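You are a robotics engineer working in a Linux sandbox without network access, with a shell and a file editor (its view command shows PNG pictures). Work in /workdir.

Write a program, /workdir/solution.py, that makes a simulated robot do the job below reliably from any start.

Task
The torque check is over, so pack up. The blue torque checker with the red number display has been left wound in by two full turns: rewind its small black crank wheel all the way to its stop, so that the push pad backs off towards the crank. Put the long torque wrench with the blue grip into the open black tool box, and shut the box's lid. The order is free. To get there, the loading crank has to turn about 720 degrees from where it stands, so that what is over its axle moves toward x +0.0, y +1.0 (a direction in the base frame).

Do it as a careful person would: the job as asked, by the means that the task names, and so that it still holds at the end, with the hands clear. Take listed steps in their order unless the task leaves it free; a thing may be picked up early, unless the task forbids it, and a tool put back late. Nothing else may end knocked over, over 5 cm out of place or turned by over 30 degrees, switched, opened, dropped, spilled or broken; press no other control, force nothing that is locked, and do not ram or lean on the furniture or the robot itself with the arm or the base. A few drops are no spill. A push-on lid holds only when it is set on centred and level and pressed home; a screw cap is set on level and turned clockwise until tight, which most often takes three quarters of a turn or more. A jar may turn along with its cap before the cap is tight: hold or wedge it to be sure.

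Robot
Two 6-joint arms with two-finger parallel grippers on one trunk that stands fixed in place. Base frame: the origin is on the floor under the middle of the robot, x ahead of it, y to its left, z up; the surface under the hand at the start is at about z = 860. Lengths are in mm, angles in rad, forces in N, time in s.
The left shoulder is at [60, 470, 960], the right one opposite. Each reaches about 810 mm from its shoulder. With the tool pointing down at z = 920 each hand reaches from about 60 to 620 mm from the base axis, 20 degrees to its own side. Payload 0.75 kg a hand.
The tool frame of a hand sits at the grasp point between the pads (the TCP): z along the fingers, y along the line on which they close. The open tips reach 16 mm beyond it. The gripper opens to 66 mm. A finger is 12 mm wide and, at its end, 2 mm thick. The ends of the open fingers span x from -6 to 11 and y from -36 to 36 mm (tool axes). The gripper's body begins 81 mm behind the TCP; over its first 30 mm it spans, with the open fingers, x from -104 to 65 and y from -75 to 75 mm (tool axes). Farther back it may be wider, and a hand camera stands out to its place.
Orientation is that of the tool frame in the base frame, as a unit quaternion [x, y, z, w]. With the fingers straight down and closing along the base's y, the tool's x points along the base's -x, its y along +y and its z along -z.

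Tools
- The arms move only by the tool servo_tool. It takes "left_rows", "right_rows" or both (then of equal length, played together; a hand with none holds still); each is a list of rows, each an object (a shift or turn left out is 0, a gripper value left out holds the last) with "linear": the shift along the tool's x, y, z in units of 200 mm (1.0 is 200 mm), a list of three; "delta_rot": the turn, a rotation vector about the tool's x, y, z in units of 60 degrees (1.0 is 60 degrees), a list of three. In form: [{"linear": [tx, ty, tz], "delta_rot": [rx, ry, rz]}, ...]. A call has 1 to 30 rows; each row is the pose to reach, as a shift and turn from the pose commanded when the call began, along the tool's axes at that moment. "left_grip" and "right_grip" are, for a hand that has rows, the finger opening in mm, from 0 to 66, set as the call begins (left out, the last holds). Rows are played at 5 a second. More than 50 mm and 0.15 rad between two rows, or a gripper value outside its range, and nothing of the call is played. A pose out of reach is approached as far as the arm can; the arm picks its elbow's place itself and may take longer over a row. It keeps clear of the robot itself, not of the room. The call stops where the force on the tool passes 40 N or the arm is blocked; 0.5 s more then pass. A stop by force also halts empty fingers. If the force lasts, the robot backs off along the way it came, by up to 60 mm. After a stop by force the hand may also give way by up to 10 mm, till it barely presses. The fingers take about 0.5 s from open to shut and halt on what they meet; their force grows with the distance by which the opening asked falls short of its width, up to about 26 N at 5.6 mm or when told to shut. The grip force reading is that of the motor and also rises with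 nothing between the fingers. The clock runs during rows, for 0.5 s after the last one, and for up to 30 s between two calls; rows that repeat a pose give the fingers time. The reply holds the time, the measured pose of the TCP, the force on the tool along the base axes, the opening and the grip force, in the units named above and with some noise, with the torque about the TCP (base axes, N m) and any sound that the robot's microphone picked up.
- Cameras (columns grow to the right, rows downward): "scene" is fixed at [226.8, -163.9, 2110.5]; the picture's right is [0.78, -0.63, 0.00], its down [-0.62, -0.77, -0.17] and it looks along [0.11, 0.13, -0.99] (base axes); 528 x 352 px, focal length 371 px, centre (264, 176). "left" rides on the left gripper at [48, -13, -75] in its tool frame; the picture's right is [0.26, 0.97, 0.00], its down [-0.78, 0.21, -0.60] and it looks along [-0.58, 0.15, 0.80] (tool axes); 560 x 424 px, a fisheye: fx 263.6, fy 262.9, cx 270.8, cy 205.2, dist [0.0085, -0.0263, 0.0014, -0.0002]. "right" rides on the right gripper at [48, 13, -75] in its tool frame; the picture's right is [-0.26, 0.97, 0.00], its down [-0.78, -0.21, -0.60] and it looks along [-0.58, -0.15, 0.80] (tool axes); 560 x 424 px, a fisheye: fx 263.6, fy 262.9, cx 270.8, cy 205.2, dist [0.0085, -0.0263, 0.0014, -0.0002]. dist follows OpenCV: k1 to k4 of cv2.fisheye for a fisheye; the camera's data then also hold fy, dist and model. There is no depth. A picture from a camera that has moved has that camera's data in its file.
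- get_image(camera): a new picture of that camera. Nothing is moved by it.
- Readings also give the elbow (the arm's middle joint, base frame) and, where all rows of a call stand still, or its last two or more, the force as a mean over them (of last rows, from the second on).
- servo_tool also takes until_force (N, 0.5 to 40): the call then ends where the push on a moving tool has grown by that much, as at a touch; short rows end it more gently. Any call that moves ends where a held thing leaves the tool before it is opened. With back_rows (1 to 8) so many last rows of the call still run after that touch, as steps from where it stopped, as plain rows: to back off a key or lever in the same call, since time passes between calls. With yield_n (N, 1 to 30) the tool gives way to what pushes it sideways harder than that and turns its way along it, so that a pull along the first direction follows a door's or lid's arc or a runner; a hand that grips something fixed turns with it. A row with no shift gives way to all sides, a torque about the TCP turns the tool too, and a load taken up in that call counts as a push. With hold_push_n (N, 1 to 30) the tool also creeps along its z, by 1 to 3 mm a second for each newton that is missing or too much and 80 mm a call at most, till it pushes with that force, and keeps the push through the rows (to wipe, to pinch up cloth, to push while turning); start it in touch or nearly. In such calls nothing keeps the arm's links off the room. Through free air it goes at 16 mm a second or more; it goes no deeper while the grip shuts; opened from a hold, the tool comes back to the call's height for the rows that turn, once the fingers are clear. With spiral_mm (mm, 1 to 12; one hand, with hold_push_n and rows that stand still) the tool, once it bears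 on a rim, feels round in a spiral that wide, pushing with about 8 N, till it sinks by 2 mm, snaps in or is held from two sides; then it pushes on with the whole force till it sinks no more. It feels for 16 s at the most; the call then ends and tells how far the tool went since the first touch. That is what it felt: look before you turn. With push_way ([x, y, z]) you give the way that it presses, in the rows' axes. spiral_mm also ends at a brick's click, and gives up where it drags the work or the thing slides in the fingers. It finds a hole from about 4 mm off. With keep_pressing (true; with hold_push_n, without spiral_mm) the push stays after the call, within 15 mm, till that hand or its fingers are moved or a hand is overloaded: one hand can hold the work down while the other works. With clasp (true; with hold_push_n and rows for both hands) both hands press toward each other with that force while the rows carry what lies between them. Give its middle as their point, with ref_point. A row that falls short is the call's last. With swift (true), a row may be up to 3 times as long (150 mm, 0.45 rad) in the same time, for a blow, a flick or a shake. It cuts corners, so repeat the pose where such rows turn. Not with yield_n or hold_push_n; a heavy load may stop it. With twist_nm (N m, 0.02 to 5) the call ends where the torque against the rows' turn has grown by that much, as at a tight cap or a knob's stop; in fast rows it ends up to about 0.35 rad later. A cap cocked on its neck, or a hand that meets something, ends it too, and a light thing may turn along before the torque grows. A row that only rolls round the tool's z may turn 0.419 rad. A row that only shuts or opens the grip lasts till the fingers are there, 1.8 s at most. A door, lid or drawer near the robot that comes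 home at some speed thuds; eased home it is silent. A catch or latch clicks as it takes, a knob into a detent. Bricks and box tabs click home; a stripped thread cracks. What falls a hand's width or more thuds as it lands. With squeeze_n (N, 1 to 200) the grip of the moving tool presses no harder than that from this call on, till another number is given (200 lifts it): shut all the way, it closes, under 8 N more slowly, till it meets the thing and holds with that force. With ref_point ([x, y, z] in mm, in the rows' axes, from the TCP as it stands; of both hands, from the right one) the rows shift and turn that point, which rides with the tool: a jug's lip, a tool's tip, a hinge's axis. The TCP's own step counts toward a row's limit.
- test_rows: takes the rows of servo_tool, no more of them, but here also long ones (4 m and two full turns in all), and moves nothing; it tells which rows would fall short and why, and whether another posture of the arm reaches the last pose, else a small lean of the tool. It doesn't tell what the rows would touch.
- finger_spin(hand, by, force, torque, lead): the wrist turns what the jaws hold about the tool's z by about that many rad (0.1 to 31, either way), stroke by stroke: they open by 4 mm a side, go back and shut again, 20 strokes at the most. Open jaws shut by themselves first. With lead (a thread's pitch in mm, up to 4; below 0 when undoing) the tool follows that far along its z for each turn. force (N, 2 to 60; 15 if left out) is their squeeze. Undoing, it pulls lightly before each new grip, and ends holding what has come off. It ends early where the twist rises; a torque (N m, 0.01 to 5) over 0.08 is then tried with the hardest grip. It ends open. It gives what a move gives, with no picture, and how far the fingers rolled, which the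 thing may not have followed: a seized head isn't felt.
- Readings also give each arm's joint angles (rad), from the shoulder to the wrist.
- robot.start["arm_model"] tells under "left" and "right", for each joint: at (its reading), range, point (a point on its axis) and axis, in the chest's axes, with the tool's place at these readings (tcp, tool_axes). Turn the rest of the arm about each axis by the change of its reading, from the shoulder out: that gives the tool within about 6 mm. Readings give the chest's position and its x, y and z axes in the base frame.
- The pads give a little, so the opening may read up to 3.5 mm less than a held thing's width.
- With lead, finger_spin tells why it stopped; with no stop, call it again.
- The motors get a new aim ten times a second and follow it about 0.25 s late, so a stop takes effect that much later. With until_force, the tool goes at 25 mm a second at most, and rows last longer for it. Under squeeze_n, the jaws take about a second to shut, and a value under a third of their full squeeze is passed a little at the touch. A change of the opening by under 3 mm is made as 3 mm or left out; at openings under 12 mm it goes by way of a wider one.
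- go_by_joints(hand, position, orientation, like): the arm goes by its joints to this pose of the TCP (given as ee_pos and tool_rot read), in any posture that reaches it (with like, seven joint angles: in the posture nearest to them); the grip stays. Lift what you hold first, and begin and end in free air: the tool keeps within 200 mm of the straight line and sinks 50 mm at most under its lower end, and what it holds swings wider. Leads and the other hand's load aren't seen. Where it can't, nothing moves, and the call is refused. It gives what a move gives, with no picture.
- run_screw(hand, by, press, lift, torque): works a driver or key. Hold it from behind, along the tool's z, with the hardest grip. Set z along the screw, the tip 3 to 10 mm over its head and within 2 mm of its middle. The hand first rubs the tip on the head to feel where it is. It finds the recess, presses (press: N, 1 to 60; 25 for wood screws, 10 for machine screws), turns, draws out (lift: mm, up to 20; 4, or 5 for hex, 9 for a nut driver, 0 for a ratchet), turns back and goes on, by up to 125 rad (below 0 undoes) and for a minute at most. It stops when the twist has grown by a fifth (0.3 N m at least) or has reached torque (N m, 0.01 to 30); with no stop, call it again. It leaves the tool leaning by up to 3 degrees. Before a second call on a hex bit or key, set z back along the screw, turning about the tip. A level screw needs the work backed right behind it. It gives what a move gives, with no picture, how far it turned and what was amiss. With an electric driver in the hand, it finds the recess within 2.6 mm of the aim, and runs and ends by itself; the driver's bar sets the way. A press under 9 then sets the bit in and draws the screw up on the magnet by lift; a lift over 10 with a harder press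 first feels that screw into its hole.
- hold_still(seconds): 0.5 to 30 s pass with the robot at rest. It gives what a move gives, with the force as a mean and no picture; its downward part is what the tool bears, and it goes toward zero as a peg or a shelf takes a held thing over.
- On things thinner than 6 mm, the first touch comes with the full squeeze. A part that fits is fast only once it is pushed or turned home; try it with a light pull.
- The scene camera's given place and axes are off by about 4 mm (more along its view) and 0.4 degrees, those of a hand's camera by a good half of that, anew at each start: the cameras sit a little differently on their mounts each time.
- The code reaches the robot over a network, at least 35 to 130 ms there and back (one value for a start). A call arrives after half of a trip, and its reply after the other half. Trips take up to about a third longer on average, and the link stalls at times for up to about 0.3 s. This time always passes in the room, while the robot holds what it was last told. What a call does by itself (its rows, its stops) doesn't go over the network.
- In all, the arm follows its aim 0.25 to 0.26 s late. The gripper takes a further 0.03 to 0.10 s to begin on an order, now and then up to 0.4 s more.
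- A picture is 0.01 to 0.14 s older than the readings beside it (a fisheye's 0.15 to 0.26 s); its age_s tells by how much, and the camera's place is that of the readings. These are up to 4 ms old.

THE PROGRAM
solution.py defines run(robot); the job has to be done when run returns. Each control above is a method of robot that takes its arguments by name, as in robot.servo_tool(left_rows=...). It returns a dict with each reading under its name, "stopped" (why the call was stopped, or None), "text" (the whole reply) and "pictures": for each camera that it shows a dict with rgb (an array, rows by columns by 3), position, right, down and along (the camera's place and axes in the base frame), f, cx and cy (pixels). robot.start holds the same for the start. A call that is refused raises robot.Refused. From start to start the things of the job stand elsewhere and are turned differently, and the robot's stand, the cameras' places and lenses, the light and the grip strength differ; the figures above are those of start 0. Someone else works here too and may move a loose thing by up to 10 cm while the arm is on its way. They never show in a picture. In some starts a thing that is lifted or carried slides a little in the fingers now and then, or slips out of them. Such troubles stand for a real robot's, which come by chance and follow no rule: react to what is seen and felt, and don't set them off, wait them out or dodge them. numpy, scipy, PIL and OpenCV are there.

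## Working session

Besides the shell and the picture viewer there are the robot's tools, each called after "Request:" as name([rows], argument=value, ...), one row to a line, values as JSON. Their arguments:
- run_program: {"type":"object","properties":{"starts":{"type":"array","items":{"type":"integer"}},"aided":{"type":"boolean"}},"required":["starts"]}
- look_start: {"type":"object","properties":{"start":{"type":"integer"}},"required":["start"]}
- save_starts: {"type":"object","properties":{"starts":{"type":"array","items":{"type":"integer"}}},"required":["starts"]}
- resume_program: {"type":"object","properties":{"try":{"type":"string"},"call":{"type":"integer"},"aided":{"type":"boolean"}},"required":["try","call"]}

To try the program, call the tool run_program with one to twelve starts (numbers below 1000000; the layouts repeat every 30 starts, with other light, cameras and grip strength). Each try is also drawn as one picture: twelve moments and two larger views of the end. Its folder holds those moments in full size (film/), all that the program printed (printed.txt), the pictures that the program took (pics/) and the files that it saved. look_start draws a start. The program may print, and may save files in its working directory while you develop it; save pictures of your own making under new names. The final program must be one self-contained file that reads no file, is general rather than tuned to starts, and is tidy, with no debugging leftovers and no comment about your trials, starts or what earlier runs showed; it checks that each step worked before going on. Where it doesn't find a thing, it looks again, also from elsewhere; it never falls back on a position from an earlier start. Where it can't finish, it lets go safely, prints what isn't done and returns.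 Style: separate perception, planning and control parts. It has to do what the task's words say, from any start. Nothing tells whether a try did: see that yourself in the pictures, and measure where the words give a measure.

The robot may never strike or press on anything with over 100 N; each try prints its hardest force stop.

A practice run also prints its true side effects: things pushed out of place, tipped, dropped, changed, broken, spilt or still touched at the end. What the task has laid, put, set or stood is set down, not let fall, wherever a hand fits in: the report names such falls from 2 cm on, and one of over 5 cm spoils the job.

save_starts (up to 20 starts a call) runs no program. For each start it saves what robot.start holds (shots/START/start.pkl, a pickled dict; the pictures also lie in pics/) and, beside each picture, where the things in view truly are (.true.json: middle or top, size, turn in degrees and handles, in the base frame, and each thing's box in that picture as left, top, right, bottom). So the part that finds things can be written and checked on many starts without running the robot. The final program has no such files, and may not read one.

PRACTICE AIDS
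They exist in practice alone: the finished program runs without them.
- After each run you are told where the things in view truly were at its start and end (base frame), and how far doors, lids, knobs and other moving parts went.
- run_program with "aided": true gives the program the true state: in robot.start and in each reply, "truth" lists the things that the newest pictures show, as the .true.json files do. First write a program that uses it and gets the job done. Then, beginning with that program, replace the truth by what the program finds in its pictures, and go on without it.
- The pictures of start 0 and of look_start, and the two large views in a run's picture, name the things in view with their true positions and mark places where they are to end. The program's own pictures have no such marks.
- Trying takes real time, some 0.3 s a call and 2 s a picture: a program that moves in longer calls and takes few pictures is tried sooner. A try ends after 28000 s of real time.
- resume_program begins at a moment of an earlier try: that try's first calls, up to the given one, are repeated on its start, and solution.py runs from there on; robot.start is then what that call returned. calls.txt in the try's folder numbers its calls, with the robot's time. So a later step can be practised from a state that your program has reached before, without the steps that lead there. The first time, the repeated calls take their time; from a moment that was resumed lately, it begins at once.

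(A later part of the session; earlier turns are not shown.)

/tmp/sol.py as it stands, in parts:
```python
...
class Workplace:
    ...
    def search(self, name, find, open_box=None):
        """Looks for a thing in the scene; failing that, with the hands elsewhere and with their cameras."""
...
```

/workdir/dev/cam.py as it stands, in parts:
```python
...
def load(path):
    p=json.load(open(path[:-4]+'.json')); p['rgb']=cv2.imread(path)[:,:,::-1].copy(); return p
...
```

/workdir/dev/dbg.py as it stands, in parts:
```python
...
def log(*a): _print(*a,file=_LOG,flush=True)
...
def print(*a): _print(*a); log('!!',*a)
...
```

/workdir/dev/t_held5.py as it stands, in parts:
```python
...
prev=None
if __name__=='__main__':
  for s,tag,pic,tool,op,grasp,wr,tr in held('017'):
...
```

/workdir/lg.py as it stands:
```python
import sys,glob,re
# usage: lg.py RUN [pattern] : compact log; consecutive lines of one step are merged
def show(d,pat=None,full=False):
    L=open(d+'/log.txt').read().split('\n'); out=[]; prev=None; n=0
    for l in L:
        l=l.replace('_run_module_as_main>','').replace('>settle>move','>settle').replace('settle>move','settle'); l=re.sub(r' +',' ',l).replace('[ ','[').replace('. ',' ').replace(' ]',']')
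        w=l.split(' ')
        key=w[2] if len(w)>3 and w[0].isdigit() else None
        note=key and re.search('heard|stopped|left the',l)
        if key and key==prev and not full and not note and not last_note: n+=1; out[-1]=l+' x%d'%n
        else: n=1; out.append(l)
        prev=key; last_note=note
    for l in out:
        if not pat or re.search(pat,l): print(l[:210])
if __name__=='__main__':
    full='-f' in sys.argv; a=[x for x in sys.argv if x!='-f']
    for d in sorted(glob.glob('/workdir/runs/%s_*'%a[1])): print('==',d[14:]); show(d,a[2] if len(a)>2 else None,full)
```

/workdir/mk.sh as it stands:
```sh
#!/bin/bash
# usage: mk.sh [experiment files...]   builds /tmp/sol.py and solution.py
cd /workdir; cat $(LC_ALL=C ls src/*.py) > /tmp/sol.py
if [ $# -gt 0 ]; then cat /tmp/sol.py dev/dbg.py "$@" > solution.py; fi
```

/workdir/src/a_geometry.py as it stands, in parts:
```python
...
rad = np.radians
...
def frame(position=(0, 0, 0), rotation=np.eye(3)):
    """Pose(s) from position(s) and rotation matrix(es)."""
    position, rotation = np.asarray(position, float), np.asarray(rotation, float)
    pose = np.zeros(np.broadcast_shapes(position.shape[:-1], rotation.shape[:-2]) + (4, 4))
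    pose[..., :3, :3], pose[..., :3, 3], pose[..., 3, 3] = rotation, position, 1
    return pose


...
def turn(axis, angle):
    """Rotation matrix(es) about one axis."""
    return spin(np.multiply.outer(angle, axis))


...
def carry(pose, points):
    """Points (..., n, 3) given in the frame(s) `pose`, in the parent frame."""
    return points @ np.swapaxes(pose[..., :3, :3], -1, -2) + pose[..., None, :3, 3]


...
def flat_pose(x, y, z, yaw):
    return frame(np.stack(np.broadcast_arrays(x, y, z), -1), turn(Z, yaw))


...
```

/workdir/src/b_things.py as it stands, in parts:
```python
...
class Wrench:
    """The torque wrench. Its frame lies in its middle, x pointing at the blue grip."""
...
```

```bash
cd /workdir; cat > /tmp/t2.py <<'E'
import glob,re,numpy as np
rows=[]
for d in sorted(glob.glob('/workdir/runs/03[0-9]_*')):
    try: L=open(d+'/log.txt').read().split('\n')
    except: continue
    for i,l in enumerate(L):
        if 'sight_lying_wrench' in l:
            m=re.search(r'w(\d+) q([\d.]+) \[(.*)\]\s*$',l)
            if not m: rows.append((d[14:],l)); continue
            v=np.array(m.group(3).split(),float); rej='None' in l
            # first closing
            o=None
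            for k in L[i+1:i+45]:
                if 'come_down>pinch>grip' in k:
                    o=k
                if 'feel_for' in k or 'leave' in k or 'slide>move' in k: break
            W0=re.search(r'W\[(.*?)\]',L[i+1]); W1=re.search(r'W\[(.*?)\]',o or '')
            mv=np.array(eval(W1.group(1)))-np.array(eval(W0.group(1))) if W0 and W1 else None
            op=re.search(r' o([\d.]+)',o or '')
            rows.append((d[14:],'REJ' if rej else '   ',m.group(1),m.group(2),v[[0,1,3,4]],'moved',None if mv is None else round(float(np.hypot(*mv[:2]))),op and op.group(1)))
print(len(rows))
for r in rows:
    if len(r)<3 or r[1]=='REJ' or abs(r[4][2])>0.07 or abs(r[4][1])>15 or (r[6] or 0)>10 or float(r[7] or 0)<10: print(*r)
E
python /tmp/t2.py; for r in 035 036 037 038 039; do python lg.py $r 'stopped' | grep -v '^==' | awk '{print $2,$3}' ; done | sort | uniq -c
```

```text
76
031_start15 REJ 58 0.36 [-48.14  -9.03  -0.06  -0.13] moved 12 15.3
031_start15     63 0.43 [ 16.21 -20.77  -0.12   0.23] moved 2 15.3
031_start18     63 0.44 [-4.63  3.74 -0.1  -0.02] moved 4 15.2
031_start8 REJ 60 0.43 [-4.15e+01 -3.55e+00  0.00e+00 -4.00e-02] moved 3 15.2
031_start9     60 0.49 [-5.47  6.82 -0.1  -0.1 ] moved 6 15.4
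031_start9     53 0.37 [12.47 20.29 -0.13 -0.17] moved 7 15.4
032_start34     53 0.39 [-9.080e+00 -1.559e+01  1.000e-02 -0.000e+00] moved 1 15.4
032_start42     64 0.49 [-5.53 -5.57 -0.11  0.15] moved 3 15.5
033_start46     51 0.40 [-13.13  -1.54  -0.14   0.2 ] moved 2 15.3
033_start49     60 0.44 [ 21.1  -16.09  -0.05   0.2 ] moved 1 15.4
033_start64 REJ 60 0.34 [-3.536e+01 -8.670e+00  1.000e-02 -8.000e-02] moved 9 15.5
033_start71 REJ 64 0.33 [-5.068e+01  1.700e-01 -5.000e-02 -1.000e-01] moved 0 15.4
036_start96     48 0.47 [ 6.7  17.23 -0.09 -0.07] moved 2 15.4
036_start96     59 0.37 [-21.46  18.2   -0.11  -0.13] moved 0 15.4
036_start96     48 0.46 [ 5.29 16.91 -0.08 -0.07] moved 1 15.4
036_start96     55 0.34 [-5.52 17.52 -0.09 -0.1 ] moved 5 15.4
037_start63 REJ 64 0.38 [-4.29e+01 -6.10e+00  1.00e-02 -1.20e-01] moved 3 15.1
037_start72     66 0.43 [-5.93 -5.79 -0.11 -0.01] moved 0 15.4
037_start73 REJ 61 0.38 [-3.566e+01  1.530e+00 -1.000e-02 -1.400e-01] moved 2 15.3
037_start75 REJ 45 0.41 [-3.214e+01 -1.241e+01 -2.000e-02 -1.400e-01] moved 9 15.3
037_start75     58 0.44 [ 22.86 -23.27  -0.11   0.2 ] moved 3 15.7
037_start77     58 0.44 [17.4  -3.05 -0.1   0.19] moved 0 15.6
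038_start105 REJ 56 0.35 [-37.13  -9.14  -0.05  -0.12] moved 9 15.4
038_start105     58 0.45 [ 19.34 -20.94  -0.11   0.19] moved 2 15.4
038_start105     58 0.47 [ 19.91 -19.87  -0.11   0.19] moved 1 15.4
038_start69     81 0.44 [ 1.82 15.08 -0.22  0.18] moved 1 0.0
038_start69 REJ 24 0.73 [11.72 15.4  -0.18  0.04] moved 22 23.7
038_start69     44 0.43 [21.3   5.97 -0.14 -0.11] moved 13 15.4
038_start76 REJ 57 0.23 [  4.46 -44.96  -0.25   0.23] moved 0 0.0
038_start76     58 0.37 [ 13.38 -16.55  -0.11   0.23] moved 3 15.4
038_start78     63 0.44 [-4.7   8.56 -0.1  -0.07] moved 1 15.2
039_start102     63 0.47 [ 5.16  5.97 -0.12  0.17] moved 3 15.4
039_start99     80 0.43 [18.42 30.56 -0.1  -0.17] moved 0 25.0
039_start99 REJ 65 0.34 [-22.04  24.82  -0.16  -0.3 ] moved 0 0.0
039_start99 REJ 63 0.35 [-19.05  25.56  -0.16  -0.3 ] moved 0 0.0
039_start99     55 0.35 [ 6.17 22.33 -0.11 -0.18] moved 11 15.6
     10 Trouble: the
      1 l stroke>drive
      1 r approach>settle
      3 r carry_over_box>travel>travel
      1 r come_down>pinch>grip
      1 r lay_in_box
      3 r lift>move
      1 r put_back>move
      7 r put_back>travel>travel
```

```bash
cd /workdir; cat src/cc_models.py; sed -n 1,258p src/c_perception.py
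```

```text
# ---- models: outlines of the things, and their poses for given values ------------------

class OpenBoxModel:
    """Values: x, y, heading, lid angle."""
    LEAST_WEIGHT = 60

    def __init__(self):
        a, b, front, rounding = Box.HALF_LENGTH, Box.HALF_WIDTH, Box.LID_FRONT, 12
        walls = block_outline((-a, a, -b, b, 0, Box.RIM), COOL, 28)
        walls["at"] *= np.where(walls["at"][:, 2:] < 1, (0.985, 0.94, 1), 1)
        body = [walls[(walls["at"][:, 1] < b) | (walls["at"][:, 2] < Box.RIM)],
                patch_outline(Box.FLOOR * Z, Box.FLOOR_HALF_LENGTH * X, Box.FLOOR_HALF_WIDTH * Y, LIGHT, (14, 8))]
        top = block_outline((-a, a, front, 0, -rounding, Box.LID_TOP), COOL, 28, rounding)
        lid = [top[(top["at"][:, 2] > 1) & (top["at"][:, 1] < -rounding - 1)]]
        for way in (-1, 1):
            latch = way * 113
            body.append(rod((latch - 20, -b - 4, 119), (latch + 20, -b - 4, 119), 3, LIGHT, 2))
            lid.append(patch_outline((latch, front - 1, 5.5), 20 * X, 17.5 * Z, LIGHT, (3, 3), weight=1.5, depth=16))
            lid.append(edge((way * a, -10, 0), (way * a, front + 10, 0), (way, 0, -1), COOL, 7, faces=(way * X, -Z)))
        self.outlines = [np.concatenate(body), np.concatenate(lid)]

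    @staticmethod
    def thing(values):
        x, y, yaw, lid = np.moveaxis(values, -1, 0)
        return Box(flat_pose(x, y, BENCH, yaw), np.clip(lid, Box.FALLS_FROM - 0.2, Box.WIDE_OPEN + 0.05))

    def poses(self, values):
        box = self.thing(values)
        return box.pose, box.lid_pose()

    def solids(self, values):
        return self.thing(values).solids()


class ShutBoxModel:
    """Values: x, y, heading. Lid and body show as one block, which looks the same from both sides."""
    LEAST_WEIGHT = 35

    def __init__(self):
        a, b, top = Box.HALF_LENGTH, Box.HALF_WIDTH, Box.RIM + Box.LID_TOP
        block = block_outline((-a, a, -b, b, 0, top), COOL, 20, rounding=12)
        block["at"] *= np.where(block["at"][:, 2:] < 13, (0.985, 0.94, 1), 1)
        handle = rod((-65, 0, top + 18), (65, 0, top + 18), 12, LIGHT, 12, weight=-1.3, depth=3)
        self.outlines = [np.concatenate([block[block["along"][:, 2] == 0], handle])]

    @staticmethod
    def thing(values):
        x, y, yaw = np.moveaxis(values, -1, 0)
        return Box(flat_pose(x, y, BENCH, yaw), Box.ON_CATCH)

    def poses(self, values):
        return [self.thing(values).pose]

    def solids(self, values):
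        return []


class WrenchModel:
    """Values: x, y, z, heading and pitch in the frame `base`.

    Chrome is cooler than the bench and lighter than the box. Its flanks mirror the ground, so it looks slim.
    """

    def __init__(self, chrome, around=(), base=np.eye(4)):
        self.around, self.base = list(around), base
        end, grip, head, radius = Wrench.HALF_LENGTH - 2, Wrench.GRIP_FROM, Wrench.HEAD_TO, Wrench.RADIUS - 0.5
        shaft, side = (Wrench.SHAFT_RADIUS - 1, 13) if chrome == COOL else (3.5, 9)
        self.outlines = [np.concatenate([
            rod(grip * X, end * X, radius, BLUE, 10), rod(head * X, grip * X, shaft, chrome, 16),
            rod_end(end * X, radius, 1, BLUE, 12, False), rod_end(grip * X, radius, -1, BLUE, 24, False),
            patch_outline((head - 13, 0, side), side * X, side * Y, chrome, (3, 3), depth=side)])]

    def thing(self, values):
        return Wrench(self.base @ frame(values[..., :3], turn(Z, values[..., 3]) @ turn(Y, values[..., 4])))

    def poses(self, values):
        return [self.thing(values).pose]

    def solids(self, values):
        return self.around


class CheckerModel:
    """Values: x, y, z, heading."""

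    def __init__(self, around):
        self.around = list(around)
        face, back = Checker.WHEEL_SPAN
        outline = [block_outline(Checker.PLATE, COOL, 14)]
        for x, facing, shade in ((face, -1, LIGHT), (back, 1, LIGHT), (back, 1, BLUE)):
            outline.append(rod_end(x * X, Checker.WHEEL_RADIUS, facing, shade, 48, weight=-1.2, depth=8))
        for front, rear, _, half, _, top in (Checker.BEARING, Checker.ANVIL):
            outline.append(patch_outline(((front + rear) / 2, 0, top), (rear - front) / 2 * X, half * Y, BLUE, (4, 6),
                                         weight=-1, depth=14))
        outline += [rod((x, 40, z), (x, 280, z), Checker.RAIL_RADIUS, BLUE, 10, weight=-1) for x, z in Checker.RAILS]
        self.outlines = [np.concatenate(outline)]

    @staticmethod
    def thing(values):
        return Checker(flat_pose(*np.moveaxis(values, -1, 0)))

    def poses(self, values):
        return [self.thing(values).pose]

    def solids(self, values):
        wheel = [(*Checker.WHEEL_SPAN, -y, y, -z, z) for y, z in ((38, 18), (30, 30), (18, 38))]
        return self.around + blocks(self.thing(values).pose, Checker.BEARING, Checker.ANVIL, Checker.DISPLAY, *wheel)


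class Askew:
    """A model as a hand's camera sees it, with three more values: the hand is turned otherwise than it reads."""

    def __init__(self, model, tool):
        self.model, self.outlines, self.pivot = model, model.outlines, tool[:3, 3]

    def skew(self, values):
        return frame(self.pivot, spin(values[..., -3:])) @ frame(-self.pivot)

    def poses(self, values):
        return [self.skew(values) @ pose for pose in self.model.poses(values[..., :-3])]

    def solids(self, values):
        return [(self.skew(values) @ pose, half) for pose, half in self.model.solids(values[:-3])]


# ======================================================================================
# Perception: outlines of the things are fitted to the edges in the pictures
# ======================================================================================

COOL, BLUE, LIGHT = range(3)
MARK = np.dtype([("at", "f4", 3), ("along", "f4", 3), ("out", "f4", 3), ("faces", "f4", (2, 3)),
                 ("radius", "f4"), ("depth", "f4"), ("shade", "i4"), ("weight", "f4")])


def marks(at, along, out, shade, weight=1.0, faces=0, radius=0, depth=25):
    """Places on an outline where a shade is stronger inside than outside (weaker if weight < 0).

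    The outline runs `radius` beside `at`, on the side `out`, and the inside is at least `depth` wide.
    Where the normals of two `faces` are given, it is an outline only while just one of them is seen.
    """
    made = np.zeros(len(at), MARK)
    for name, value in zip(MARK.names, (at, along, out, faces, radius, depth, shade, weight)):
        made[name] = value
    return made


def edge(start, end, out, shade, count, **options):
    start, end = np.array(start, float), np.array(end, float)
    part = (np.arange(count)[:, None] + 0.5) / count
    return marks(start + part * (end - start), unit(end - start), out, shade, **options)


def rod(start, end, radius, shade, count, **options):
    side, options = np.cross(Z, np.subtract(end, start)), {"radius": radius, "depth": radius, **options}
    return np.concatenate([edge(start, end, way * side, shade, count, **options) for way in (-1, 1)])


def rod_end(middle, radius, facing, shade, count, with_face=True, **options):
    """The round edge at an end of a rod that lies along x; the shade may or may not cover the end's face."""
    radial = turn(X, np.arange(count) * 2 * np.pi / count) @ Z
    faces = np.stack([radial, np.broadcast_to(facing * X if with_face else -Z, radial.shape)], 1)
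    return marks(middle + radius * radial, np.cross(X, radial), facing * X + with_face * radial, shade,
                 faces=faces, **options)


def block_outline(extent, shade, spacing, rounding=0.0, **options):
    low, high = np.reshape(extent, (3, 2)).T + np.array([[rounding], [-rounding]])
    made = []
    for axis, first, second in lattice(range(3), (-1, 1), (-1, 1)):
        faces = np.eye(3)[[axis - 1, axis - 2]] * [[first], [second]]
        start = np.where(faces.sum(0) > 0, high, low)
        length = high[axis] - low[axis]
        made.append(edge(start, start + length * np.eye(3)[axis], faces.sum(0), shade, int(np.ceil(length / spacing)),
                         faces=faces, radius=rounding, **options))
    return np.concatenate(made)


def patch_outline(middle, half_a, half_b, shade, counts, **options):
    """The border of a flat rectangle."""
    sides = ((half_a, half_b, counts[0]), (half_b, half_a, counts[1]))
    return np.concatenate([edge(middle + out - along, middle + out + along, out, shade, count, **options)
                           for along, across, count in sides for out in (-across, across)])


def crosses(eye, points, solids, spheres):
    """Tells for each point whether a solid or a sphere lies between it and the eye."""
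    rays, hit = points - eye, np.zeros(len(points), bool)
    for pose, half in solids:
        start, ray = (eye - pose[:3, 3]) @ pose[:3, :3], rays @ pose[:3, :3] + 1e-9
        near, far = np.sort([(-half - start) / ray, (half - start) / ray], axis=0)
        hit |= np.maximum(near.max(1), 0) < np.minimum(far.min(1), 1)
    offsets = spheres[:, :3] - eye
    part = np.clip(rays @ offsets.T / (rays ** 2).sum(1)[:, None], 0, 1)
    return hit | (np.linalg.norm(part[..., None] * rays[:, None] - offsets, axis=-1) < spheres[:, 3]).any(1)


def white_balanced(rgb):
    """The picture without its colour cast, which shows on the many grey things in a view of the whole scene."""
    red, _, blue = np.moveaxis(cv2.blur(rgb, (3, 3)) + 1, -1, 0)
    ratios, cast = (blue / red)[(red > 25) & (red < 240)], 0.94
    for tolerance in (0.3, 0.15):
        cast = np.median(np.append(ratios[np.abs(np.log(ratios / cast)) < tolerance], cast))
    return rgb * np.float32([cast ** 0.5, 1, cast ** -0.5])


class View:
    """A picture with its camera, and the spheres that cover the robot's own parts in front of it."""
    FISHEYE_CIRCLE = 1.03

    def __init__(self, picture, robot_spheres):
        self.picture, self.robot_spheres = picture, robot_spheres
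        self.pose = frame(picture["position"], np.column_stack([picture[k] for k in ("right", "down", "along")]))
        self.fisheye = picture.get("model") == "fisheye"
        self.reaches, self.sharpness = ((14, 9, 6, 4, 2.5), 2) if self.fisheye else ((4, 3, 2, 1.5), 1.2)
        rgb = picture["rgb"].astype(np.float32)
        rgb = rgb if self.fisheye else white_balanced(rgb)
        self.rgb = rgb = rgb * np.float32(170 / max(np.percentile(rgb.mean(2), 85), 90))
        cool = rgb[..., 2] - rgb[..., 0]
        self.shades = np.stack([cool / 22, np.clip(cool - 4, 0, 50) / 10, np.sqrt(rgb.mean(2)) / 0.9])
        self.blurred = {}

    def pixels(self, points):
        """Columns and rows of points in the camera's frame."""
        x, y, z = np.moveaxis(points, -1, 0)
        camera = self.picture
        if self.fisheye:
            off_axis = np.hypot(x, y) + 1e-6
            angle = np.arctan2(off_axis, z)
            scale = angle * np.polyval([*camera["dist"][::-1], 1], angle ** 2) / off_axis
        else:
            scale = 1 / np.maximum(z, 1)
        return camera["cx"] + camera["f"] * scale * x, camera["cy"] + camera.get("fy", camera["f"]) * scale * y

    def shows(self, column, row):
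        height, width = self.shades.shape[1:]
        inside = (column > 1) & (column < width - 2) & (row > 1) & (row < height - 2)
        if self.fisheye:
            camera = self.picture
            inside &= np.hypot(column - camera["cx"], row - camera["cy"]) < self.FISHEYE_CIRCLE * camera["f"]
        return inside

    def sample(self, shade, column, row, blur):
        if blur not in self.blurred:
            self.blurred[blur] = np.vstack([cv2.GaussianBlur(layer, (0, 0), blur) for layer in self.shades])
        return cv2.remap(self.blurred[blur], np.float32(column), np.float32(row + shade * self.shades.shape[1]),
                         cv2.INTER_LINEAR)

    def look_up(self, layer, points):
        """A layer's values at points in the base frame; 0 outside the picture."""
        column, row = self.pixels(carry(np.linalg.inv(self.pose), points))
        shown = self.shows(column, row)
        return layer[np.int32(row * shown + 0.5), np.int32(column * shown + 0.5)] * shown

    def flanks(self, poses, outline, reach):
        """The pixels `reach` inside and outside each mark for each pose, and the weights of the marks in view."""
        seen = np.float32(np.linalg.inv(self.pose) @ poses)
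        axes = np.swapaxes(seen[:, :3, :3], 1, 2)
        rays = outline["at"] + (axes @ seen[:, :3, 3:])[:, None, :, 0]
        across = unit(np.cross(outline["along"], rays)).astype(np.float32)
        across *= np.where(np.einsum("nmi,mi->nm", across, outline["out"]) < 0, -1, 1)[..., None]
        step = np.linalg.norm(rays, axis=-1) * np.float32(reach / self.picture["f"])
        inside, outside = (np.array(self.pixels((rays + across * (outline["radius"] + offset)[..., None]) @ axes))
                           for offset in (-np.minimum(step, outline["depth"]), step))
        counts = np.einsum("nmi,mki->nmk", rays, outline["faces"]).prod(-1) <= 0
        return inside, outside, counts * self.shows(*inside) * self.shows(*outside) * np.abs(outline["weight"])

    def agreement(self, poses, outline, reach):
        """For each pose and mark: the contrast found within `reach` pixels (-1 to 1), and the mark's weight."""
        *flanks, weight = self.flanks(poses, outline, reach)
        inside, outside = (self.sample(outline["shade"], *pixels, max(0.6, reach / 2.5)) for pixels in flanks)
        contrast = (inside - outside) * np.sign(outline["weight"])
        return contrast / (np.abs(contrast) + 1), weight

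    def misses(self, poses, outline, reach):
        """For each pose, by how many pixels the marks miss the edges that lie within `reach` at the first pose."""
        inside, outside, weight = self.flanks(poses, outline, 1)
        at, normal = (inside + outside) / 2, unit((outside - inside)[:, 0].T).T
        offsets = np.arange(-reach, reach + 0.1, 0.25)
        before, after = (self.sample(outline["shade"], *(at[:, :1] + normal[:, None] * (offsets[:, None] + side)), 0.6)
                         for side in (-0.8, 0.8))
        contrast = (before - after) * np.sign(outline["weight"])
        found = offsets[contrast.argmax(0)]
        clear = (weight[0] > 0) & (contrast.max(0) > 0.4) & (np.abs(found) < reach)
        return (np.einsum("inm,im->nm", at - at[:, :1], normal) - found)[:, clear]

    def unhidden(self, pose, outline, solids):
        """The marks that neither the solids nor the robot hide."""
        eye, points = self.pose[:3, 3], carry(pose, outline["at"])
        points = points + unit(eye - points) * (14 + 1.5 * outline["radius"][:, None])
        return outline[~crosses(eye, points, solids, self.robot_spheres)]


@dataclass(frozen=True)
class Fit:
    """Fitted values, the weight of the marks in view, and how well these agree with the picture."""
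    values: np.ndarray
    weight: float
    quality: float

    @property
    def merit(self):
        return self.weight * (self.quality - 0.15)


def tally(view, poses, outlines, reach):
    """For each guess, its summed agreement and the summed weight; `poses` holds all guesses for each outline."""
    total = np.zeros((2, len(poses[0])))
    for part_poses, outline in zip(poses, outlines):
        if len(outline):
            contrast, weight = view.agreement(part_poses, outline, reach)
            total += (contrast * weight).sum(1), weight.sum(1)
    return total


def likely_guesses(view, model, guesses, spacing, count):
    """The best of many rough guesses, which lie `spacing` apart, and no two of them alike."""
    if not len(guesses):
        return []
    outlines = [outline[::2] for outline in model.outlines]
    score = np.concatenate([tally(view, model.poses(some), outlines, view.reaches[0])[0]
                            for some in np.array_split(guesses, 1 + len(guesses) // 2000)])
    best = []
    for _ in range(count):
        best.append(guesses[np.argmax(score)])
        score[(np.abs(guesses - best[-1]) <= 2.5 * np.array(spacing)).all(1)] = -np.inf
    return best


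def visible_outlines(view, model, values):
    solids = model.solids(values)
    return [view.unhidden(pose, outline, solids) for pose, outline in zip(model.poses(values), model.outlines)]


def rated(view, model, values):
    score, weight = tally(view, model.poses(values[None]), visible_outlines(view, model, values), view.sharpness)[:, 0]
    return Fit(values, weight, score / max(weight, 1))


def close_in(view, model, guess, spread, reaches):
    """Improves a guess by drawing ever closer samples around the best ones so far."""
    rng = np.random.default_rng(0)
    mean, scatter, free = guess, np.diag(spread ** 2), np.count_nonzero(spread)
    count = 250 * free
    for reach in reaches:
        outlines = visible_outlines(view, model, mean)
        for _ in range(2 + free // 2):
            samples = rng.multivariate_normal(mean, scatter, count, method="eigh")
            score = tally(view, model.poses(samples), outlines, reach)[0]
            score -= 0.15 * (((samples - guess) / np.maximum(spread, 1e-9)) ** 2).sum(1)
            best = samples[np.argsort(-score)[:5 * free]]
            scatter = 0.3 * scatter + 0.7 * (best - mean).T @ (best - mean) / len(best)
            mean, count = best.mean(0), 40 * free
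    return mean


def snap(view, model, guess, spread, start):
    """Draws the outlines on to the nearest edges by robust least squares, with the guess as a prior."""
    nudges = np.vstack([np.zeros(len(guess)), 0.01 * np.eye(len(guess))])
    change = (start - guess) / np.maximum(spread, 1e-9)
    for reach in np.repeat(view.reaches[1:], 3):
        parts = zip(model.poses(guess + (change + nudges) * spread),
                    visible_outlines(view, model, guess + change * spread))
        miss = np.hstack([np.empty((len(nudges), 0))]
                         + [view.misses(poses, outline, reach) for poses, outline in parts if len(outline)])
        slope = (miss[1:] - miss[0]) / 0.01
        weighted = slope / (1 + (3 * miss[0] / reach) ** 2)
        change -= np.linalg.solve(weighted @ slope.T + np.eye(len(guess)), weighted @ miss[0] + change)
    return guess + change * spread


def best_fit(view, model, guesses, spread):
    """Fits the model from each guess, whose values may be off by about `spread`, and returns the best fit.

    Blur widens the reach of a fit but hides thin lines, so it is tried both with and without.
    """
    fits, spread = [], np.array(spread, float)
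    for guess in np.array(guesses, float):
        starts = [close_in(view, model, guess, spread, reaches) for reaches in (view.reaches, view.reaches[-2:])]
        start = max(starts, key=lambda values: rated(view, model, values).merit)
        fits.append(rated(view, model, snap(view, model, guess, spread, start)))
    return max(fits, key=lambda fit: fit.merit, default=Fit(None, 0.0, 0.0))
```

```bash
cd /workdir; python lg.py 038 | awk '/== 038_start69/,/== 038_start76/' | head -64 | cut -c1-170; python lg.py 038 | awk '/== 038_start76/,/== 038_start78/' | head -40 | cut -c1-170
```

```text
== 038_start69
 # find_box [382.2 155.3 860] 82.3 lid 105 w151 q0.56 w0 q0.00 
 # find_checker [471.8 412.8 915] -0.1 w236 q0.64 
 # find_wrench [438 -113.5 873] 177.3 w82 q0.61 w0 q0.00 
 # plan_pick -2 right z[-0.64 -0.2 -0.74] x[0.8 -0.2 -0.6]
 # plan_sliding 10 ('right', array([140 , 1.2, 3.8]), array([0 , -0.3, -1]), array([20.6, -40 , 0]))
16 r slide>approach>grip 4 [300.5 -470.1 1158] o50.0 F [3 1 3] e1.39 W[441, -108, 873] 177/0 p0 B[383, 160] 82 L105.0
21 r approach>travel>travel 19 [297 -110 982.6] o50.0 F [2 2 7] e1.53 W[441, -108, 873] 177/0 p0 B[383, 160] 82 L105.0
 # find_box [382.2 155.4 860] 82.3 lid 105 w151 q0.56 w87 q0.28 
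 # find_wrench [437.4 -112.7 873] 176.9 w70 q0.64 w0 q0.00 
28 r approach>settle 1 [299 -108.9 932.3] o50.0 F [0 2 -7] e1.64 W[441, -108, 873] 177/0 p0 B[383, 160] 82 L105.0 x3
 # find_box [382.2 155.2 860] 82.2 lid 105 w151 q0.56 w87 q0.26 
 # find_wrench [437 -112.5 873] 176.7 w68 q0.61 w0 q0.00 
 # sight_lying_wrench [437.3 -128.6 873] 165.0 w81 q0.44 [1.82 15.08 0 -0.22 0.18]
35 r approach>settle 3 [302.9 -94.1 922.1] o50.0 F [-7 -11 1] e1.62 W[441, -108, 873] 177/0 p0 B[383, 160] 82 L105.0
36 r slide>come_down>grip 4 [303.7 -92.7 922.2] o40.0 F [-8 -12 -1] e1.62 W[441, -108, 873] 177/0 p0 B[383, 160] 82 L105.0
38 r slide>come_down>move 3 [302.8 -87.5 910.8] o39.2 F [5 9 19] e1.65 W[441, -104, 875] 177/17 p2 B[383, 160] 82 L105.0
38 r slide>come_down>touch_down 1 [303.1 -86 910.9] o38.9 F [2 8 22] e1.65 W[441, -103, 875] 177/22 p3 B[383, 160] 82 L105.0
39 r come_down>touch_down>relax 1 [303.2 -86 911.4] o39.8 F [0 2 0] e1.65 W[441, -103, 875] 177/22 p3 B[383, 160] 82 L105.0
41 r come_down>pinch>grip 4 [303.2 -86 911.6] o26.7 F [2 3 -1] e1.65 W[441, -108, 873] 177/0 p0 B[383, 160] 82 L105.0
44 r come_down>pinch>touch_down 1 [303.6 -83.4 901.6] o26.2 F [0 4 12] e1.67 W[441, -107, 874] 177/7 p1 B[383, 160] 82 L105.0 x4
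45 r pinch>touch_down>relax 1 [303.6 -83.1 901.8] o26.5 F [1 3 0] e1.67 W[441, -107, 874] 177/7 p1 B[383, 160] 82 L105.0
47 r come_down>pinch>grip 4 [303.7 -83.2 901.9] o0.0 F [1 2 -3] e1.67 W[441, -109, 873] 177/0 p0 B[383, 160] 82 L105.0
48 r slide>leave>grip 4 [303.7 -82.6 903.8] o39.9 F [1 3 -1] e1.67 W[441, -111, 873] 178/0 p0 B[383, 160] 82 L105.0
50 r slide>leave>move 5 [303.7 -83.6 965.8] o40.0 F [0 0 -10] e1.57 W[441, -111, 873] 178/0 p0 B[383, 160] 82 L105.0
!! Trouble: the wrench is not in the fingers
55 r go_home>travel>travel 20 [297.7 -466.8 1163.8] o40.0 F [1 1 -9] e1.38 W[441, -111, 873] 178/0 p0 B[383, 160] 82 L105.0
56 r travel>settle 1 [300 -468.7 1160.9] o40.0 F [-1 1 3] e1.38 W[441, -111, 873] 178/0 p0 B[383, 160] 82 L105.0
 # find_box [382.2 155.4 860] 82.3 lid 105 w151 q0.56 w87 q0.27 
 # find_checker [471.8 413 915] -0.1 w236 q0.64 
 # find_wrench [438 -115.8 873] 178.3 w82 q0.62 w0 q0.00 
 # plan_pick 1 right z[-0.64 -0.2 -0.74] x[0.8 -0.2 -0.6]
 # plan_sliding 10 ('right', array([140 , 1.2, 3.8]), array([0 , -0.3, -1]), array([21.3, -39.6, 0]))
72 r slide>approach>grip 4 [300.2 -468.9 1158.5] o50.0 F [-2 -1 -1] e1.39 W[441, -111, 873] 178/0 p0 B[383, 160] 82 L105.0
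81 r approach>travel>travel 38 [298.1 -114 983.1] o50.0 F [2 1 6] e1.54 W[441, -111, 873] 178/0 p0 B[383, 160] 82 L105.0
 # find_box [382.2 155.2 860] 82.2 lid 105 w151 q0.56 w87 q0.27 
 # find_wrench [438.1 -115.6 873] 178.2 w70 q0.61 w0 q0.00 
86 r approach>settle 4 [297.2 -113.9 929.7] o50.0 F [2 3 6] e1.65 W[441, -111, 873] 178/0 p0 B[383, 160] 82 L105.0
 # find_box [382.2 155.3 860] 82.3 lid 105 w151 q0.56 w87 q0.27 
 # find_wrench [436.9 -115.3 873] 178.1 w70 q0.62 w0 q0.00 
 # sight_lying_wrench None w24 q0.73 [11.72 15.4 0 -0.18 0.04]
92 r approach>settle 1 [297.8 -114.8 920.6] o50.0 F [2 1 6] e1.67 W[441, -111, 873] 178/0 p0 B[383, 160] 82 L105.0
94 r slide>come_down>grip 4 [297.3 -114.8 918.5] o40.0 F [-3 -6 2] e1.67 W[441, -111, 873] 178/0 p0 B[383, 160] 82 L105.0
95 r slide>come_down>move 3 [298.3 -112.7 897.9] o40.0 F [2 2 6] e1.70 W[441, -111, 873] 178/0 p0 B[383, 160] 82 L105.0
99 r slide>come_down>touch_down 1 [298.1 -112.3 886.2] o40.7 F [-1 -5 24] e1.72 W[441, -111, 873] 178/0 p0 B[383, 160] 82 L105.0 x5
100 r come_down>touch_down>relax 1 [297.9 -112.7 886.4] o40.0 F [-3 -4 -1] e1.72 W[441, -111, 873] 178/0 p0 B[383, 160] 82 L105.0
102 r come_down>pinch>grip 4 [298.6 -113.3 886.5] o27.2 F [-1 -2 -2] e1.72 W[441, -107, 873] 180/0 p0 B[383, 160] 82 L105.0 stopped in row 4 (right hand): the held thing 
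104 r come_down>pinch>touch_down 1 [299.4 -110.5 884.6] o26.9 F [0 -1 19] e1.73 W[441, -106, 873] 179/0 p0 B[383, 160] 82 L105.0 x3
105 r pinch>touch_down>relax 1 [299.1 -110.2 885.1] o26.7 F [-1 -1 -6] e1.73 W[441, -106, 873] 179/0 p0 B[383, 160] 82 L105.0
107 r come_down>pinch>grip 4 [299.3 -110 885.7] o23.7 F [-3 -3 0] e1.73 W[440, -89, 874] -174/7 p1 B[383, 160] 82 L105.0
110 r slide>move 8 [319.8 -144.7 892] o23.7 F [10 12 -6] e1.77 W[460, -121, 877] -173/6 p1 B[383, 160] 82 L105.0 x2
112 r slide>leave>grip 4 [320.5 -146.2 894.4] o39.8 F [10 11 -3] e1.78 W[460, -123, 873] -172/0 p0 B[383, 160] 82 L105.0
113 r slide>leave>move 5 [322.4 -143.3 960.7] o39.8 F [-1 0 -9] e1.66 W[460, -123, 873] -172/0 p0 B[383, 160] 82 L105.0
123 r go_home>travel>travel 40 [296.5 -470.8 1162.6] o39.8 F [1 0 -9] e1.39 W[460, -123, 873] -172/0 p0 B[383, 160] 82 L105.0
 # find_box [382.2 155.3 860] 82.3 lid 105 w151 q0.56 w87 q0.26 
 # find_checker [471.8 412.7 915] -0.1 w236 q0.64 
 # find_wrench [457.5 -127.7 873] -171.3 w82 q0.60 w0 q0.00 
 # plan_pick 9 right z[-0.64 -0.07 -0.76] x[0.8 -0.1 -0.6]
132 r take>approach>grip 4 [295.9 -472 1165] o49.7 F [3 -1 -4] e1.38 W[460, -123, 873] -172/0 p0 B[383, 160] 82 L105.0
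136 r approach>travel>travel 18 [451.3 -128.4 989.4] o49.7 F [2 3 7] e1.48 W[460, -123, 873] -172/0 p0 B[383, 160] 82 L105.0
 # find_box [382.3 155.2 860] 82.3 lid 105 w151 q0.56 w87 q0.26 
 # find_wrench [456.9 -127.9 873] -171.1 w53 q0.41 w0 q0.00 
142 r approach>settle 1 [451.1 -128.8 930.1] o49.7 F [-4 -4 2] e1.59 W[460, -123, 873] -172/0 p0 B[383, 160] 82 L105.0 x2
 # find_box [382.2 155.4 860] 82.3 lid 105 w151 q0.56 w87 q0.26 
== 038_start76
 # find_box [454.7 -94.7 860] -35.4 lid 106 w124 q0.70 w0 q0.00 
 # find_checker [526.3 443.2 915] -0.7 w228 q0.63 
 # find_wrench [492.3 -398.8 873] 2.9 w82 q0.60 w0 q0.00 
 # plan_pick 9 right z[0.41 -0.24 -0.88] x[-0.9 -0.1 -0.4]
9 r take>approach>grip 4 [300.1 -469.7 1158.7] o50.0 F [0 1 0] e1.39 W[497, -413, 873] 4/0 p0 B[456, -112] -35 L105.0
12 r approach>travel>travel 10 [493.5 -399.5 985] o50.0 F [1 0 6] e1.61 W[497, -413, 873] 4/0 p0 B[456, -112] -35 L105.0
 # find_box [454.6 -94.7 860] -35.4 lid 106 w124 q0.70 w87 q0.31 
 # find_wrench None w36 q0.41 w0 q0.00 
!! Trouble: the wrench is not where it was
18 r go_home>travel>travel 10 [298.1 -469.6 1162.5] o50.0 F [4 0 -7] e1.39 W[497, -413, 873] 4/0 p0 B[456, -112] -35 L105.0
 # find_box [454.7 -94.7 860] -35.4 lid 106 w124 q0.70 w87 q0.32 
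 # find_checker [526.5 443.4 915] -0.7 w228 q0.63 
 # find_wrench [492.8 -398.7 873] 2.8 w82 q0.60 w0 q0.00 
 # plan_pick 9 right z[0.41 -0.24 -0.88] x[-0.9 -0.1 -0.4]
28 r take>approach>grip 4 [297.4 -469.3 1164.5] o50.0 F [5 0 -1] e1.38 W[497, -413, 873] 4/0 p0 B[456, -112] -35 L105.0
31 r approach>travel>travel 10 [493.2 -398.9 987.3] o50.0 F [1 1 6] e1.60 W[497, -413, 873] 4/0 p0 B[456, -112] -35 L105.0
 # find_box [454.6 -94.8 860] -35.4 lid 106 w124 q0.70 w87 q0.33 
 # find_wrench None w38 q0.40 w0 q0.00 
36 r approach>settle 4 [493.1 -398.7 930] o50.0 F [2 1 6] e1.71 W[427, -445, 873] 4/0 p0 B[456, -112] -35 L105.0
 # find_box [454.8 -94.7 860] -35.4 lid 106 w124 q0.70 w87 q0.32 
 # find_wrench None w32 q0.27 w0 q0.00 
 # sight_lying_wrench None w57 q0.23 [4.46 -44.96 0 -0.25 0.23]
42 r approach>settle 1 [493.7 -398 922.3] o50.0 F [2 0 7] e1.73 W[427, -445, 873] 4/0 p0 B[456, -112] -35 L105.0
44 r take>come_down>grip 4 [493.9 -397.3 921.2] o40.0 F [0 1 6] e1.72 W[427, -445, 873] 4/0 p0 B[456, -112] -35 L105.0
45 r take>come_down>move 3 [494.6 -396.8 898.8] o40.0 F [1 2 6] e1.75 W[427, -445, 873] 4/0 p0 B[456, -112] -35 L105.0
49 r take>come_down>touch_down 1 [494.6 -397.6 882.7] o39.0 F [-7 3 23] e1.78 W[427, -445, 873] 4/0 p0 B[456, -112] -35 L105.0 x6
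50 r come_down>touch_down>relax 1 [494.7 -397.5 883.7] o40.0 F [-5 -2 -4] e1.78 W[427, -445, 873] 4/0 p0 B[456, -112] -35 L105.0
51 r come_down>pinch>grip 4 [495.3 -396.8 884] o26.9 F [-4 1 0] e1.78 W[427, -445, 873] 4/0 p0 B[456, -112] -35 L105.0
54 r come_down>pinch>touch_down 1 [496.6 -395.8 880.6] o26.3 F [-9 2 23] e1.79 W[427, -445, 873] 4/0 p0 B[456, -112] -35 L105.0 x3
54 r pinch>touch_down>relax 1 [496.6 -395.9 881.2] o26.8 F [-9 -2 0] e1.78 W[427, -445, 873] 4/0 p0 B[456, -112] -35 L105.0
56 r come_down>pinch>grip 4 [497.1 -395.4 881.6] o0.0 F [-2 1 0] e1.78 W[427, -445, 873] 4/0 p0 B[456, -112] -35 L105.0
58 r take>leave>grip 4 [498.1 -400.1 883.2] o39.4 F [-2 -3 2] e1.79 W[427, -445, 873] 4/0 p0 B[456, -112] -35 L105.0
59 r take>leave>move 5 [500 -398.8 942.9] o40.0 F [2 -1 -10] e1.70 W[427, -445, 873] 4/0 p0 B[456, -112] -35 L105.0
!! Trouble: the wrench is not in the fingers
62 r go_home>travel>travel 12 [301 -470.7 1162.6] o40.0 F [3 1 -6] e1.38 W[427, -445, 873] 4/0 p0 B[456, -112] -35 L105.0
 # find_box [454.7 -94.7 860] -35.4 lid 106 w124 q0.70 w87 q0.32 
 # find_checker [526.5 442.9 915] -0.6 w228 q0.63 
 # find_wrench [424 -430.3 873] 3.3 w82 q0.52 w0 q0.00 
 # plan_pick 11 right z[0.41 0 -0.91] x[-0.9 0 -0.4]Traceback (most recent call last):
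  File "/workdir/lg.py", line 17, in <module>
    for d in sorted(glob.glob('/workdir/runs/%s_*'%a[1])): print('==',d[14:]); show(d,a[2] if len(a)>2 else None,full)
                                                                               ~~~~^^^^^^^^^^^^^^^^^^^^^^^^^^^^^^^^^^^
  File "/workdir/lg.py", line 14, in show
    if not pat or re.search(pat,l): print(l[:210])
                                    ~~~~~^^^^^^^^^
BrokenPipeError: [Errno 32] Broken pipe
Traceback (most recent call last):
  File "/workdir/lg.py", line 17, in <module>
    for d in sorted(glob.glob('/workdir/runs/%s_*'%a[1])): print('==',d[14:]); show(d,a[2] if len(a)>2 else None,full)
                                                                               ~~~~^^^^^^^^^^^^^^^^^^^^^^^^^^^^^^^^^^^
  File "/workdir/lg.py", line 14, in show
    if not pat or re.search(pat,l): print(l[:210])
                                    ~~~~~^^^^^^^^^
BrokenPipeError: [Errno 32] Broken pipe
```

```bash
cd /workdir; ls runs/039_start99/pics | head -20; cat runs/039_start99/pics/*_right.json | head -c 900; echo; du -sh runs; df -h . | tail -1; sed -n 1,30p dev/cam.py
```

```text
000_left.json
000_left.png
000_right.json
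000_right.png
000_scene.json
000_scene.png
001_scene.json
001_scene.png
005_scene.json
005_scene.png
010_scene.json
010_scene.png
011_right.json
011_right.png
037_scene.json
037_scene.png
041_scene.json
041_scene.png
043_scene.json
043_scene.png
{"position": [253.1, -458.5, 1232.9], "right": [0.2589, 0.966, 0.0005], "down": [0.7799, -0.2093, 0.5899], "along": [0.5699, -0.1523, -0.8075], "f": 263.6, "cx": 270.8, "cy": 205.2, "fy": 262.9, "dist": [0.0085, -0.0263, 0.0014, -0.0002], "model": "fisheye", "age_s": 0.17}{"position": [242.1, -97.5, 1008.2], "right": [0.3182, 0.898, 0.304], "down": [0.7447, -0.4352, 0.506], "along": [0.5866, 0.0654, -0.8072], "f": 263.6, "cx": 270.8, "cy": 205.2, "fy": 262.9, "dist": [0.0085, -0.0263, 0.0014, -0.0002], "model": "fisheye", "age_s": 0.157}{"position": [357.7, -119.2, 955.1], "right": [0.2168, 0.9633, 0.1584], "down": [0.218, -0.2059, 0.954], "along": [0.9516, -0.1723, -0.2547], "f": 263.6, "cx": 270.8, "cy": 205.2, "fy": 262.9, "dist": [0.0085, -0.0263, 0.0014, -0.0002], "model": "fisheye", "age_s": 0.167}{"position": [357.4, -117.7, 956.9], "right": [0.209, 0.9641, 0.1638], "down": [0.209
1.5G	runs
/dev/vda        252G  3.2G   79G   4% /
import numpy as np, cv2, json
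def load(path):
    p=json.load(open(path[:-4]+'.json')); p['rgb']=cv2.imread(path)[:,:,::-1].copy(); return p
def proj(p,X):
    X=np.asarray(X,float)-np.asarray(p['position']); c=np.stack([X@np.asarray(p[k]) for k in('right','down','along')],-1)
    if p.get('model')=='fisheye':
        r=np.hypot(c[...,0],c[...,1])+1e-9; t=np.arctan2(r,c[...,2]); k=p['dist']; td=t*(1+k[0]*t**2+k[1]*t**4+k[2]*t**6+k[3]*t**8)
        return np.stack([p['cx']+p['f']*td*c[...,0]/r,p['cy']+p['fy']*td*c[...,1]/r],-1)
    return np.stack([p['cx']+p['f']*c[...,0]/c[...,2],p['cy']+p['f']*c[...,1]/c[...,2]],-1)
def warp(p,origin,u,v,ur,vr,res):
    a=np.arange(ur[0],ur[1],res); b=np.arange(vr[0],vr[1],res)
    X=np.asarray(origin,float)+a[None,:,None]*np.asarray(u,float)+b[:,None,None]*np.asarray(v,float)
    m=proj(p,X).astype(np.float32)
    return cv2.remap(np.ascontiguousarray(p['rgb'][:,:,::-1]),m[...,0],m[...,1],cv2.INTER_CUBIC)
def grid(im,ur,vr,res,step,col=(0,255,255)):
    ov=im.copy()
    for a in np.arange(np.ceil(ur[0]/step)*step,ur[1],step):
        x=int(round((a-ur[0])/res)); cv2.line(ov,(x,0),(x,im.shape[0]),col,1)
    for b in np.arange(np.ceil(vr[0]/step)*step,vr[1],step):
        y=int(round((b-vr[0])/res)); cv2.line(ov,(0,y),(im.shape[1],y),col,1)
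    im=cv2.addWeighted(ov,0.25,im,0.75,0)
    for a in np.arange(np.ceil(ur[0]/step)*step,ur[1],step):
        cv2.putText(im,str(int(a)),(int((a-ur[0])/res)-8,10),0,0.33,(0,0,255),1)
    for b in np.arange(np.ceil(vr[0]/step)*step,vr[1],step):
        cv2.putText(im,str(int(b)),(0,int((b-vr[0])/res)+4),0,0.33,(0,0,255),1)
    return im
def gamma(im,g): return (255*(im/255.)**g).astype(np.uint8)
def truth_of(s):
    th={}
    for c in ['scene','left','right']:
```

```bash
cd /workdir; ./mk.sh; cat > dev/t_sight.py <<'E'
import glob,re,json,os
from offl import *
def vec(s): return np.array(s.replace(',',' ').split(),float)
def W(l):
    m=re.search(r'W\[(.*?)\] (-?\d+)/',l); return flat_pose(*vec(m.group(1)),rad(float(m.group(2))))
def tcp(l): return vec(re.search(r'\d \[(.*?)\] o',l).group(1))
def cases(pat='/workdir/runs/0[34][0-9]_*'):
  for d in sorted(glob.glob(pat)):
    if not os.path.exists(d+'/log.txt'): continue
    L=open(d+'/log.txt').read().split('\n'); base=None
    pics=[(p,json.load(open(p))) for p in sorted(glob.glob(d+'/pics/*_right.json')+glob.glob(d+'/pics/*_left.json'))]
    used=set()
    for i,l in enumerate(L):
        if '# find_wrench [' in l and 'find_checker' in L[i-1]:
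            m=re.search(r'\[(.*?)\] (-?[\d.]+)',l); base=flat_pose(*vec(m.group(1)),rad(float(m.group(2))))
        if 'sight_lying_wrench' not in l or base is None: continue
        m=re.search(r'w(\d+) q([\d.]+) \[(.*)\]\s*$',l)
        if not m or 'W[' not in L[i+1]: continue
        v=vec(m.group(3)); prev=[k for k in L[:i] if k[:1].isdigit()][-1]; t=tcp(prev)
        c=[(abs(np.linalg.norm(np.array(j['position'])-t)-90),p) for p,j in pics if p not in used]
        c=[p for e,p in c if e<1.0]
        if not c: continue
        p=c[0]; used.add(p)
        o=None
        for k in L[i+1:i+45]:
            if 'come_down>pinch>grip' in k: o=k
            if 'feel_for' in k or 'leave' in k or 'slide>move' in k: break
        along=carry(np.linalg.inv(base),t[None])[0,0]; truth=None
        if o and float(re.search(r' o([\d.]+)',o).group(1))>10:
            w0,w1=W(L[i+1]),W(o); a=carry(np.linalg.inv(w1),tcp(o)[None])[0]
            there=carry(w0,a[None]*(1,1,0)); truth=carry(np.linalg.inv(base),there)[0,1]
        yield d[14:],p[:-5]+'.png',base,v,float(m.group(1)),float(m.group(2)),along,truth,t
if __name__=='__main__':
  E=[]
  for name,p,base,v,w,q,along,truth,t in cases():
    eye=np.array(json.load(open(p[:-4]+'.json'))['position']); eye=carry(np.linalg.inv(base),eye[None])[0]
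    ends=Wrench(frame(v[:3],turn(Z,v[3])@turn(Y,v[4]))).ends()
    n=np.cross(ends[0]-eye,ends[1]-eye); y0=n@eye/n[1]; tu=-n[0]/n[1]
    old=v[1]+along*v[3]; new=y0+along*tu
    if truth is not None: E.append((old-truth,new-truth))
    if truth is None or max(abs(old-truth),abs(new-truth))>5 or abs(tu)>0.1: print(name,'q%.2f along %4.0f eye %s v %s  old %.0f/%.2f new %.0f/%.2f truth'%(q,along,eye.round(),v[[0,1,3,4]],old,v[3],new,tu),truth and round(truth))
  E=np.array(E); print(len(E),E.std(0),np.abs(E).max(0))
E
cd dev; python t_sight.py
```

```text
031_start5 q0.54 along    7 eye [ 94. -14.  71.] v [-15.01   0.02  -0.     0.01]  old 0/-0.00 new -0/-0.00 truth -7
031_start9 q0.49 along    0 eye [ 49.  26. 131.] v [-5.47  6.82 -0.1  -0.1 ]  old 7/-0.10 new 6/-0.12 truth 17
031_start9 q0.37 along    6 eye [ 91. -10.  80.] v [12.47 20.29 -0.13 -0.17]  old 19/-0.13 new 21/-0.08 truth 29
032_start33 q0.53 along    1 eye [ 28.  10. 144.] v [-8.95 -3.46 -0.02  0.04]  old -3/-0.02 new -4/-0.02 truth 3
037_start68 q0.47 along   40 eye [ -9.  47. 117.] v [0.33 3.54 0.   0.02]  old 4/0.00 new 4/0.01 truth 9
037_start68 q0.49 along    6 eye [ 92. -13.  82.] v [0.49 6.14 0.02 0.01]  old 6/0.02 new 6/0.02 truth -1
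038_start105 q0.35 along  -38 eye [ 10. -34. 128.] v [-37.13  -9.14  -0.05  -0.12]  old -7/-0.05 new -9/-0.03 truth -12
038_start65 q0.53 along    5 eye [ 90. -15.  80.] v [-14.87   7.58   0.01   0.01]  old 8/0.01 new 8/0.01 truth 1
038_start69 q0.43 along    6 eye [ 92. -11.  84.] v [21.3   5.97 -0.14 -0.11]  old 5/-0.14 new 8/-0.13 truth 19
038_start76 q0.23 along    0 eye [-75.  26.  99.] v [  4.46 -44.96  -0.25   0.23]  old -45/-0.25 new -45/-0.10 truth None
039_start95 q0.59 along    7 eye [ 93. -18.  74.] v [-8.13  0.89 -0.01  0.03]  old 1/-0.01 new 1/-0.02 truth -5
039_start99 q0.34 along    6 eye [ 90. -10.  82.] v [-22.04  24.82  -0.16  -0.3 ]  old 24/-0.16 new 23/-0.05 truth None
039_start99 q0.35 along    6 eye [ 91. -11.  84.] v [-19.05  25.56  -0.16  -0.3 ]  old 25/-0.16 new 25/-0.04 truth None
039_start99 q0.35 along    6 eye [ 92. -11.  80.] v [ 6.17 22.33 -0.11 -0.18]  old 22/-0.11 new 22/-0.04 truth 32
35 [5.03 4.71] [13.55 10.79]
```

```bash
cd /workdir/dev; python - <<'E'
s=open('t_sight.py').read()
s=s.replace("c=[p for e,p in c if e<1.0]","c=[p for e,p in c if e<4.0 and abs(T[int(os.path.basename(p)[:3])]-float(prev.split()[0]))<8]")
s=s.replace("    used=set()\n","    used=set(); T={int(k.split()[0]):float(k.split()[1]) for k in open(d+'/calls.txt') if k[0].isdigit()}; T[0]=-99\n")
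s=s.replace("c=[(abs(np.linalg.norm(np.array(j['position'])-t)-90),p)","c=[(abs(np.linalg.norm(np.array(j['position'])-t)-90)*0.5,p)")
open('t_sight.py','w').write(s)
E
python t_sight.py
```

```text
031_start5 q0.54 along    7 eye [ 94. -14.  71.] v [-15.01   0.02  -0.     0.01]  old 0/-0.00 new -0/-0.00 truth -7
032_start33 q0.53 along    1 eye [ 28.  10. 144.] v [-8.95 -3.46 -0.02  0.04]  old -3/-0.02 new -4/-0.02 truth 3
037_start60 q0.47 along    2 eye [-45.  -1. 133.] v [6.5  2.39 0.01 0.15]  old 2/0.01 new 2/0.01 truth -3
037_start72 q0.43 along    5 eye [  5.  13. 145.] v [-5.93 -5.79 -0.11 -0.01]  old -6/-0.11 new -7/-0.11 truth -5
038_start65 q0.53 along    5 eye [ 90. -15.  80.] v [-14.87   7.58   0.01   0.01]  old 8/0.01 new 8/0.01 truth 1
039_start95 q0.59 along    7 eye [ 93. -18.  74.] v [-8.13  0.89 -0.01  0.03]  old 1/-0.01 new 1/-0.02 truth -5
25 [3.59 3.61] [7.01 7.03]
```

```bash
cd /workdir/dev; ls ../runs/039_start99/pics/*.png | xargs -n1 basename | tr '\n' ' '; grep get_image ../runs/039_start99/calls.txt | awk '{printf "%s ",$1}'; ls ../runs/038_start69/pics/*.png | xargs -n1 basename | tr '\n' ' '
```

```text
000_left.png 000_right.png 000_scene.png 001_scene.png 005_scene.png 010_scene.png 011_right.png 037_scene.png 041_scene.png 043_scene.png 044_right.png 061_scene.png 065_scene.png 069_scene.png 070_right.png 088_scene.png 092_scene.png 094_scene.png 095_right.png 153_right.png 155_right.png 159_scene.png 189_left.png 205_left.png 222_left.png 240_left.png 255_left.png 269_left.png 286_left.png 303_left.png 319_left.png 332_left.png 1 4 8 9 30 33 35 36 50 53 57 58 73 76 78 79 132 134 137 164 178 194 210 224 237 253 269 284 296 000_left.png 000_right.png 000_scene.png 001_scene.png 005_scene.png 010_scene.png 011_right.png 032_scene.png 038_scene.png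 041_scene.png 042_right.png 069_scene.png 073_scene.png 076_scene.png 077_right.png 144_right.png 146_right.png 150_scene.png 168_scene.png 169_scene.png 174_scene.png 176_scene.png 178_scene.png 182_scene.png 191_scene.png 192_scene.png 195_left.png 210_left.png 228_left.png 245_left.png 260_left.png 273_left.png 290_left.png 307_left.png 322_left.png 336_left.png 338_scene.png 
```

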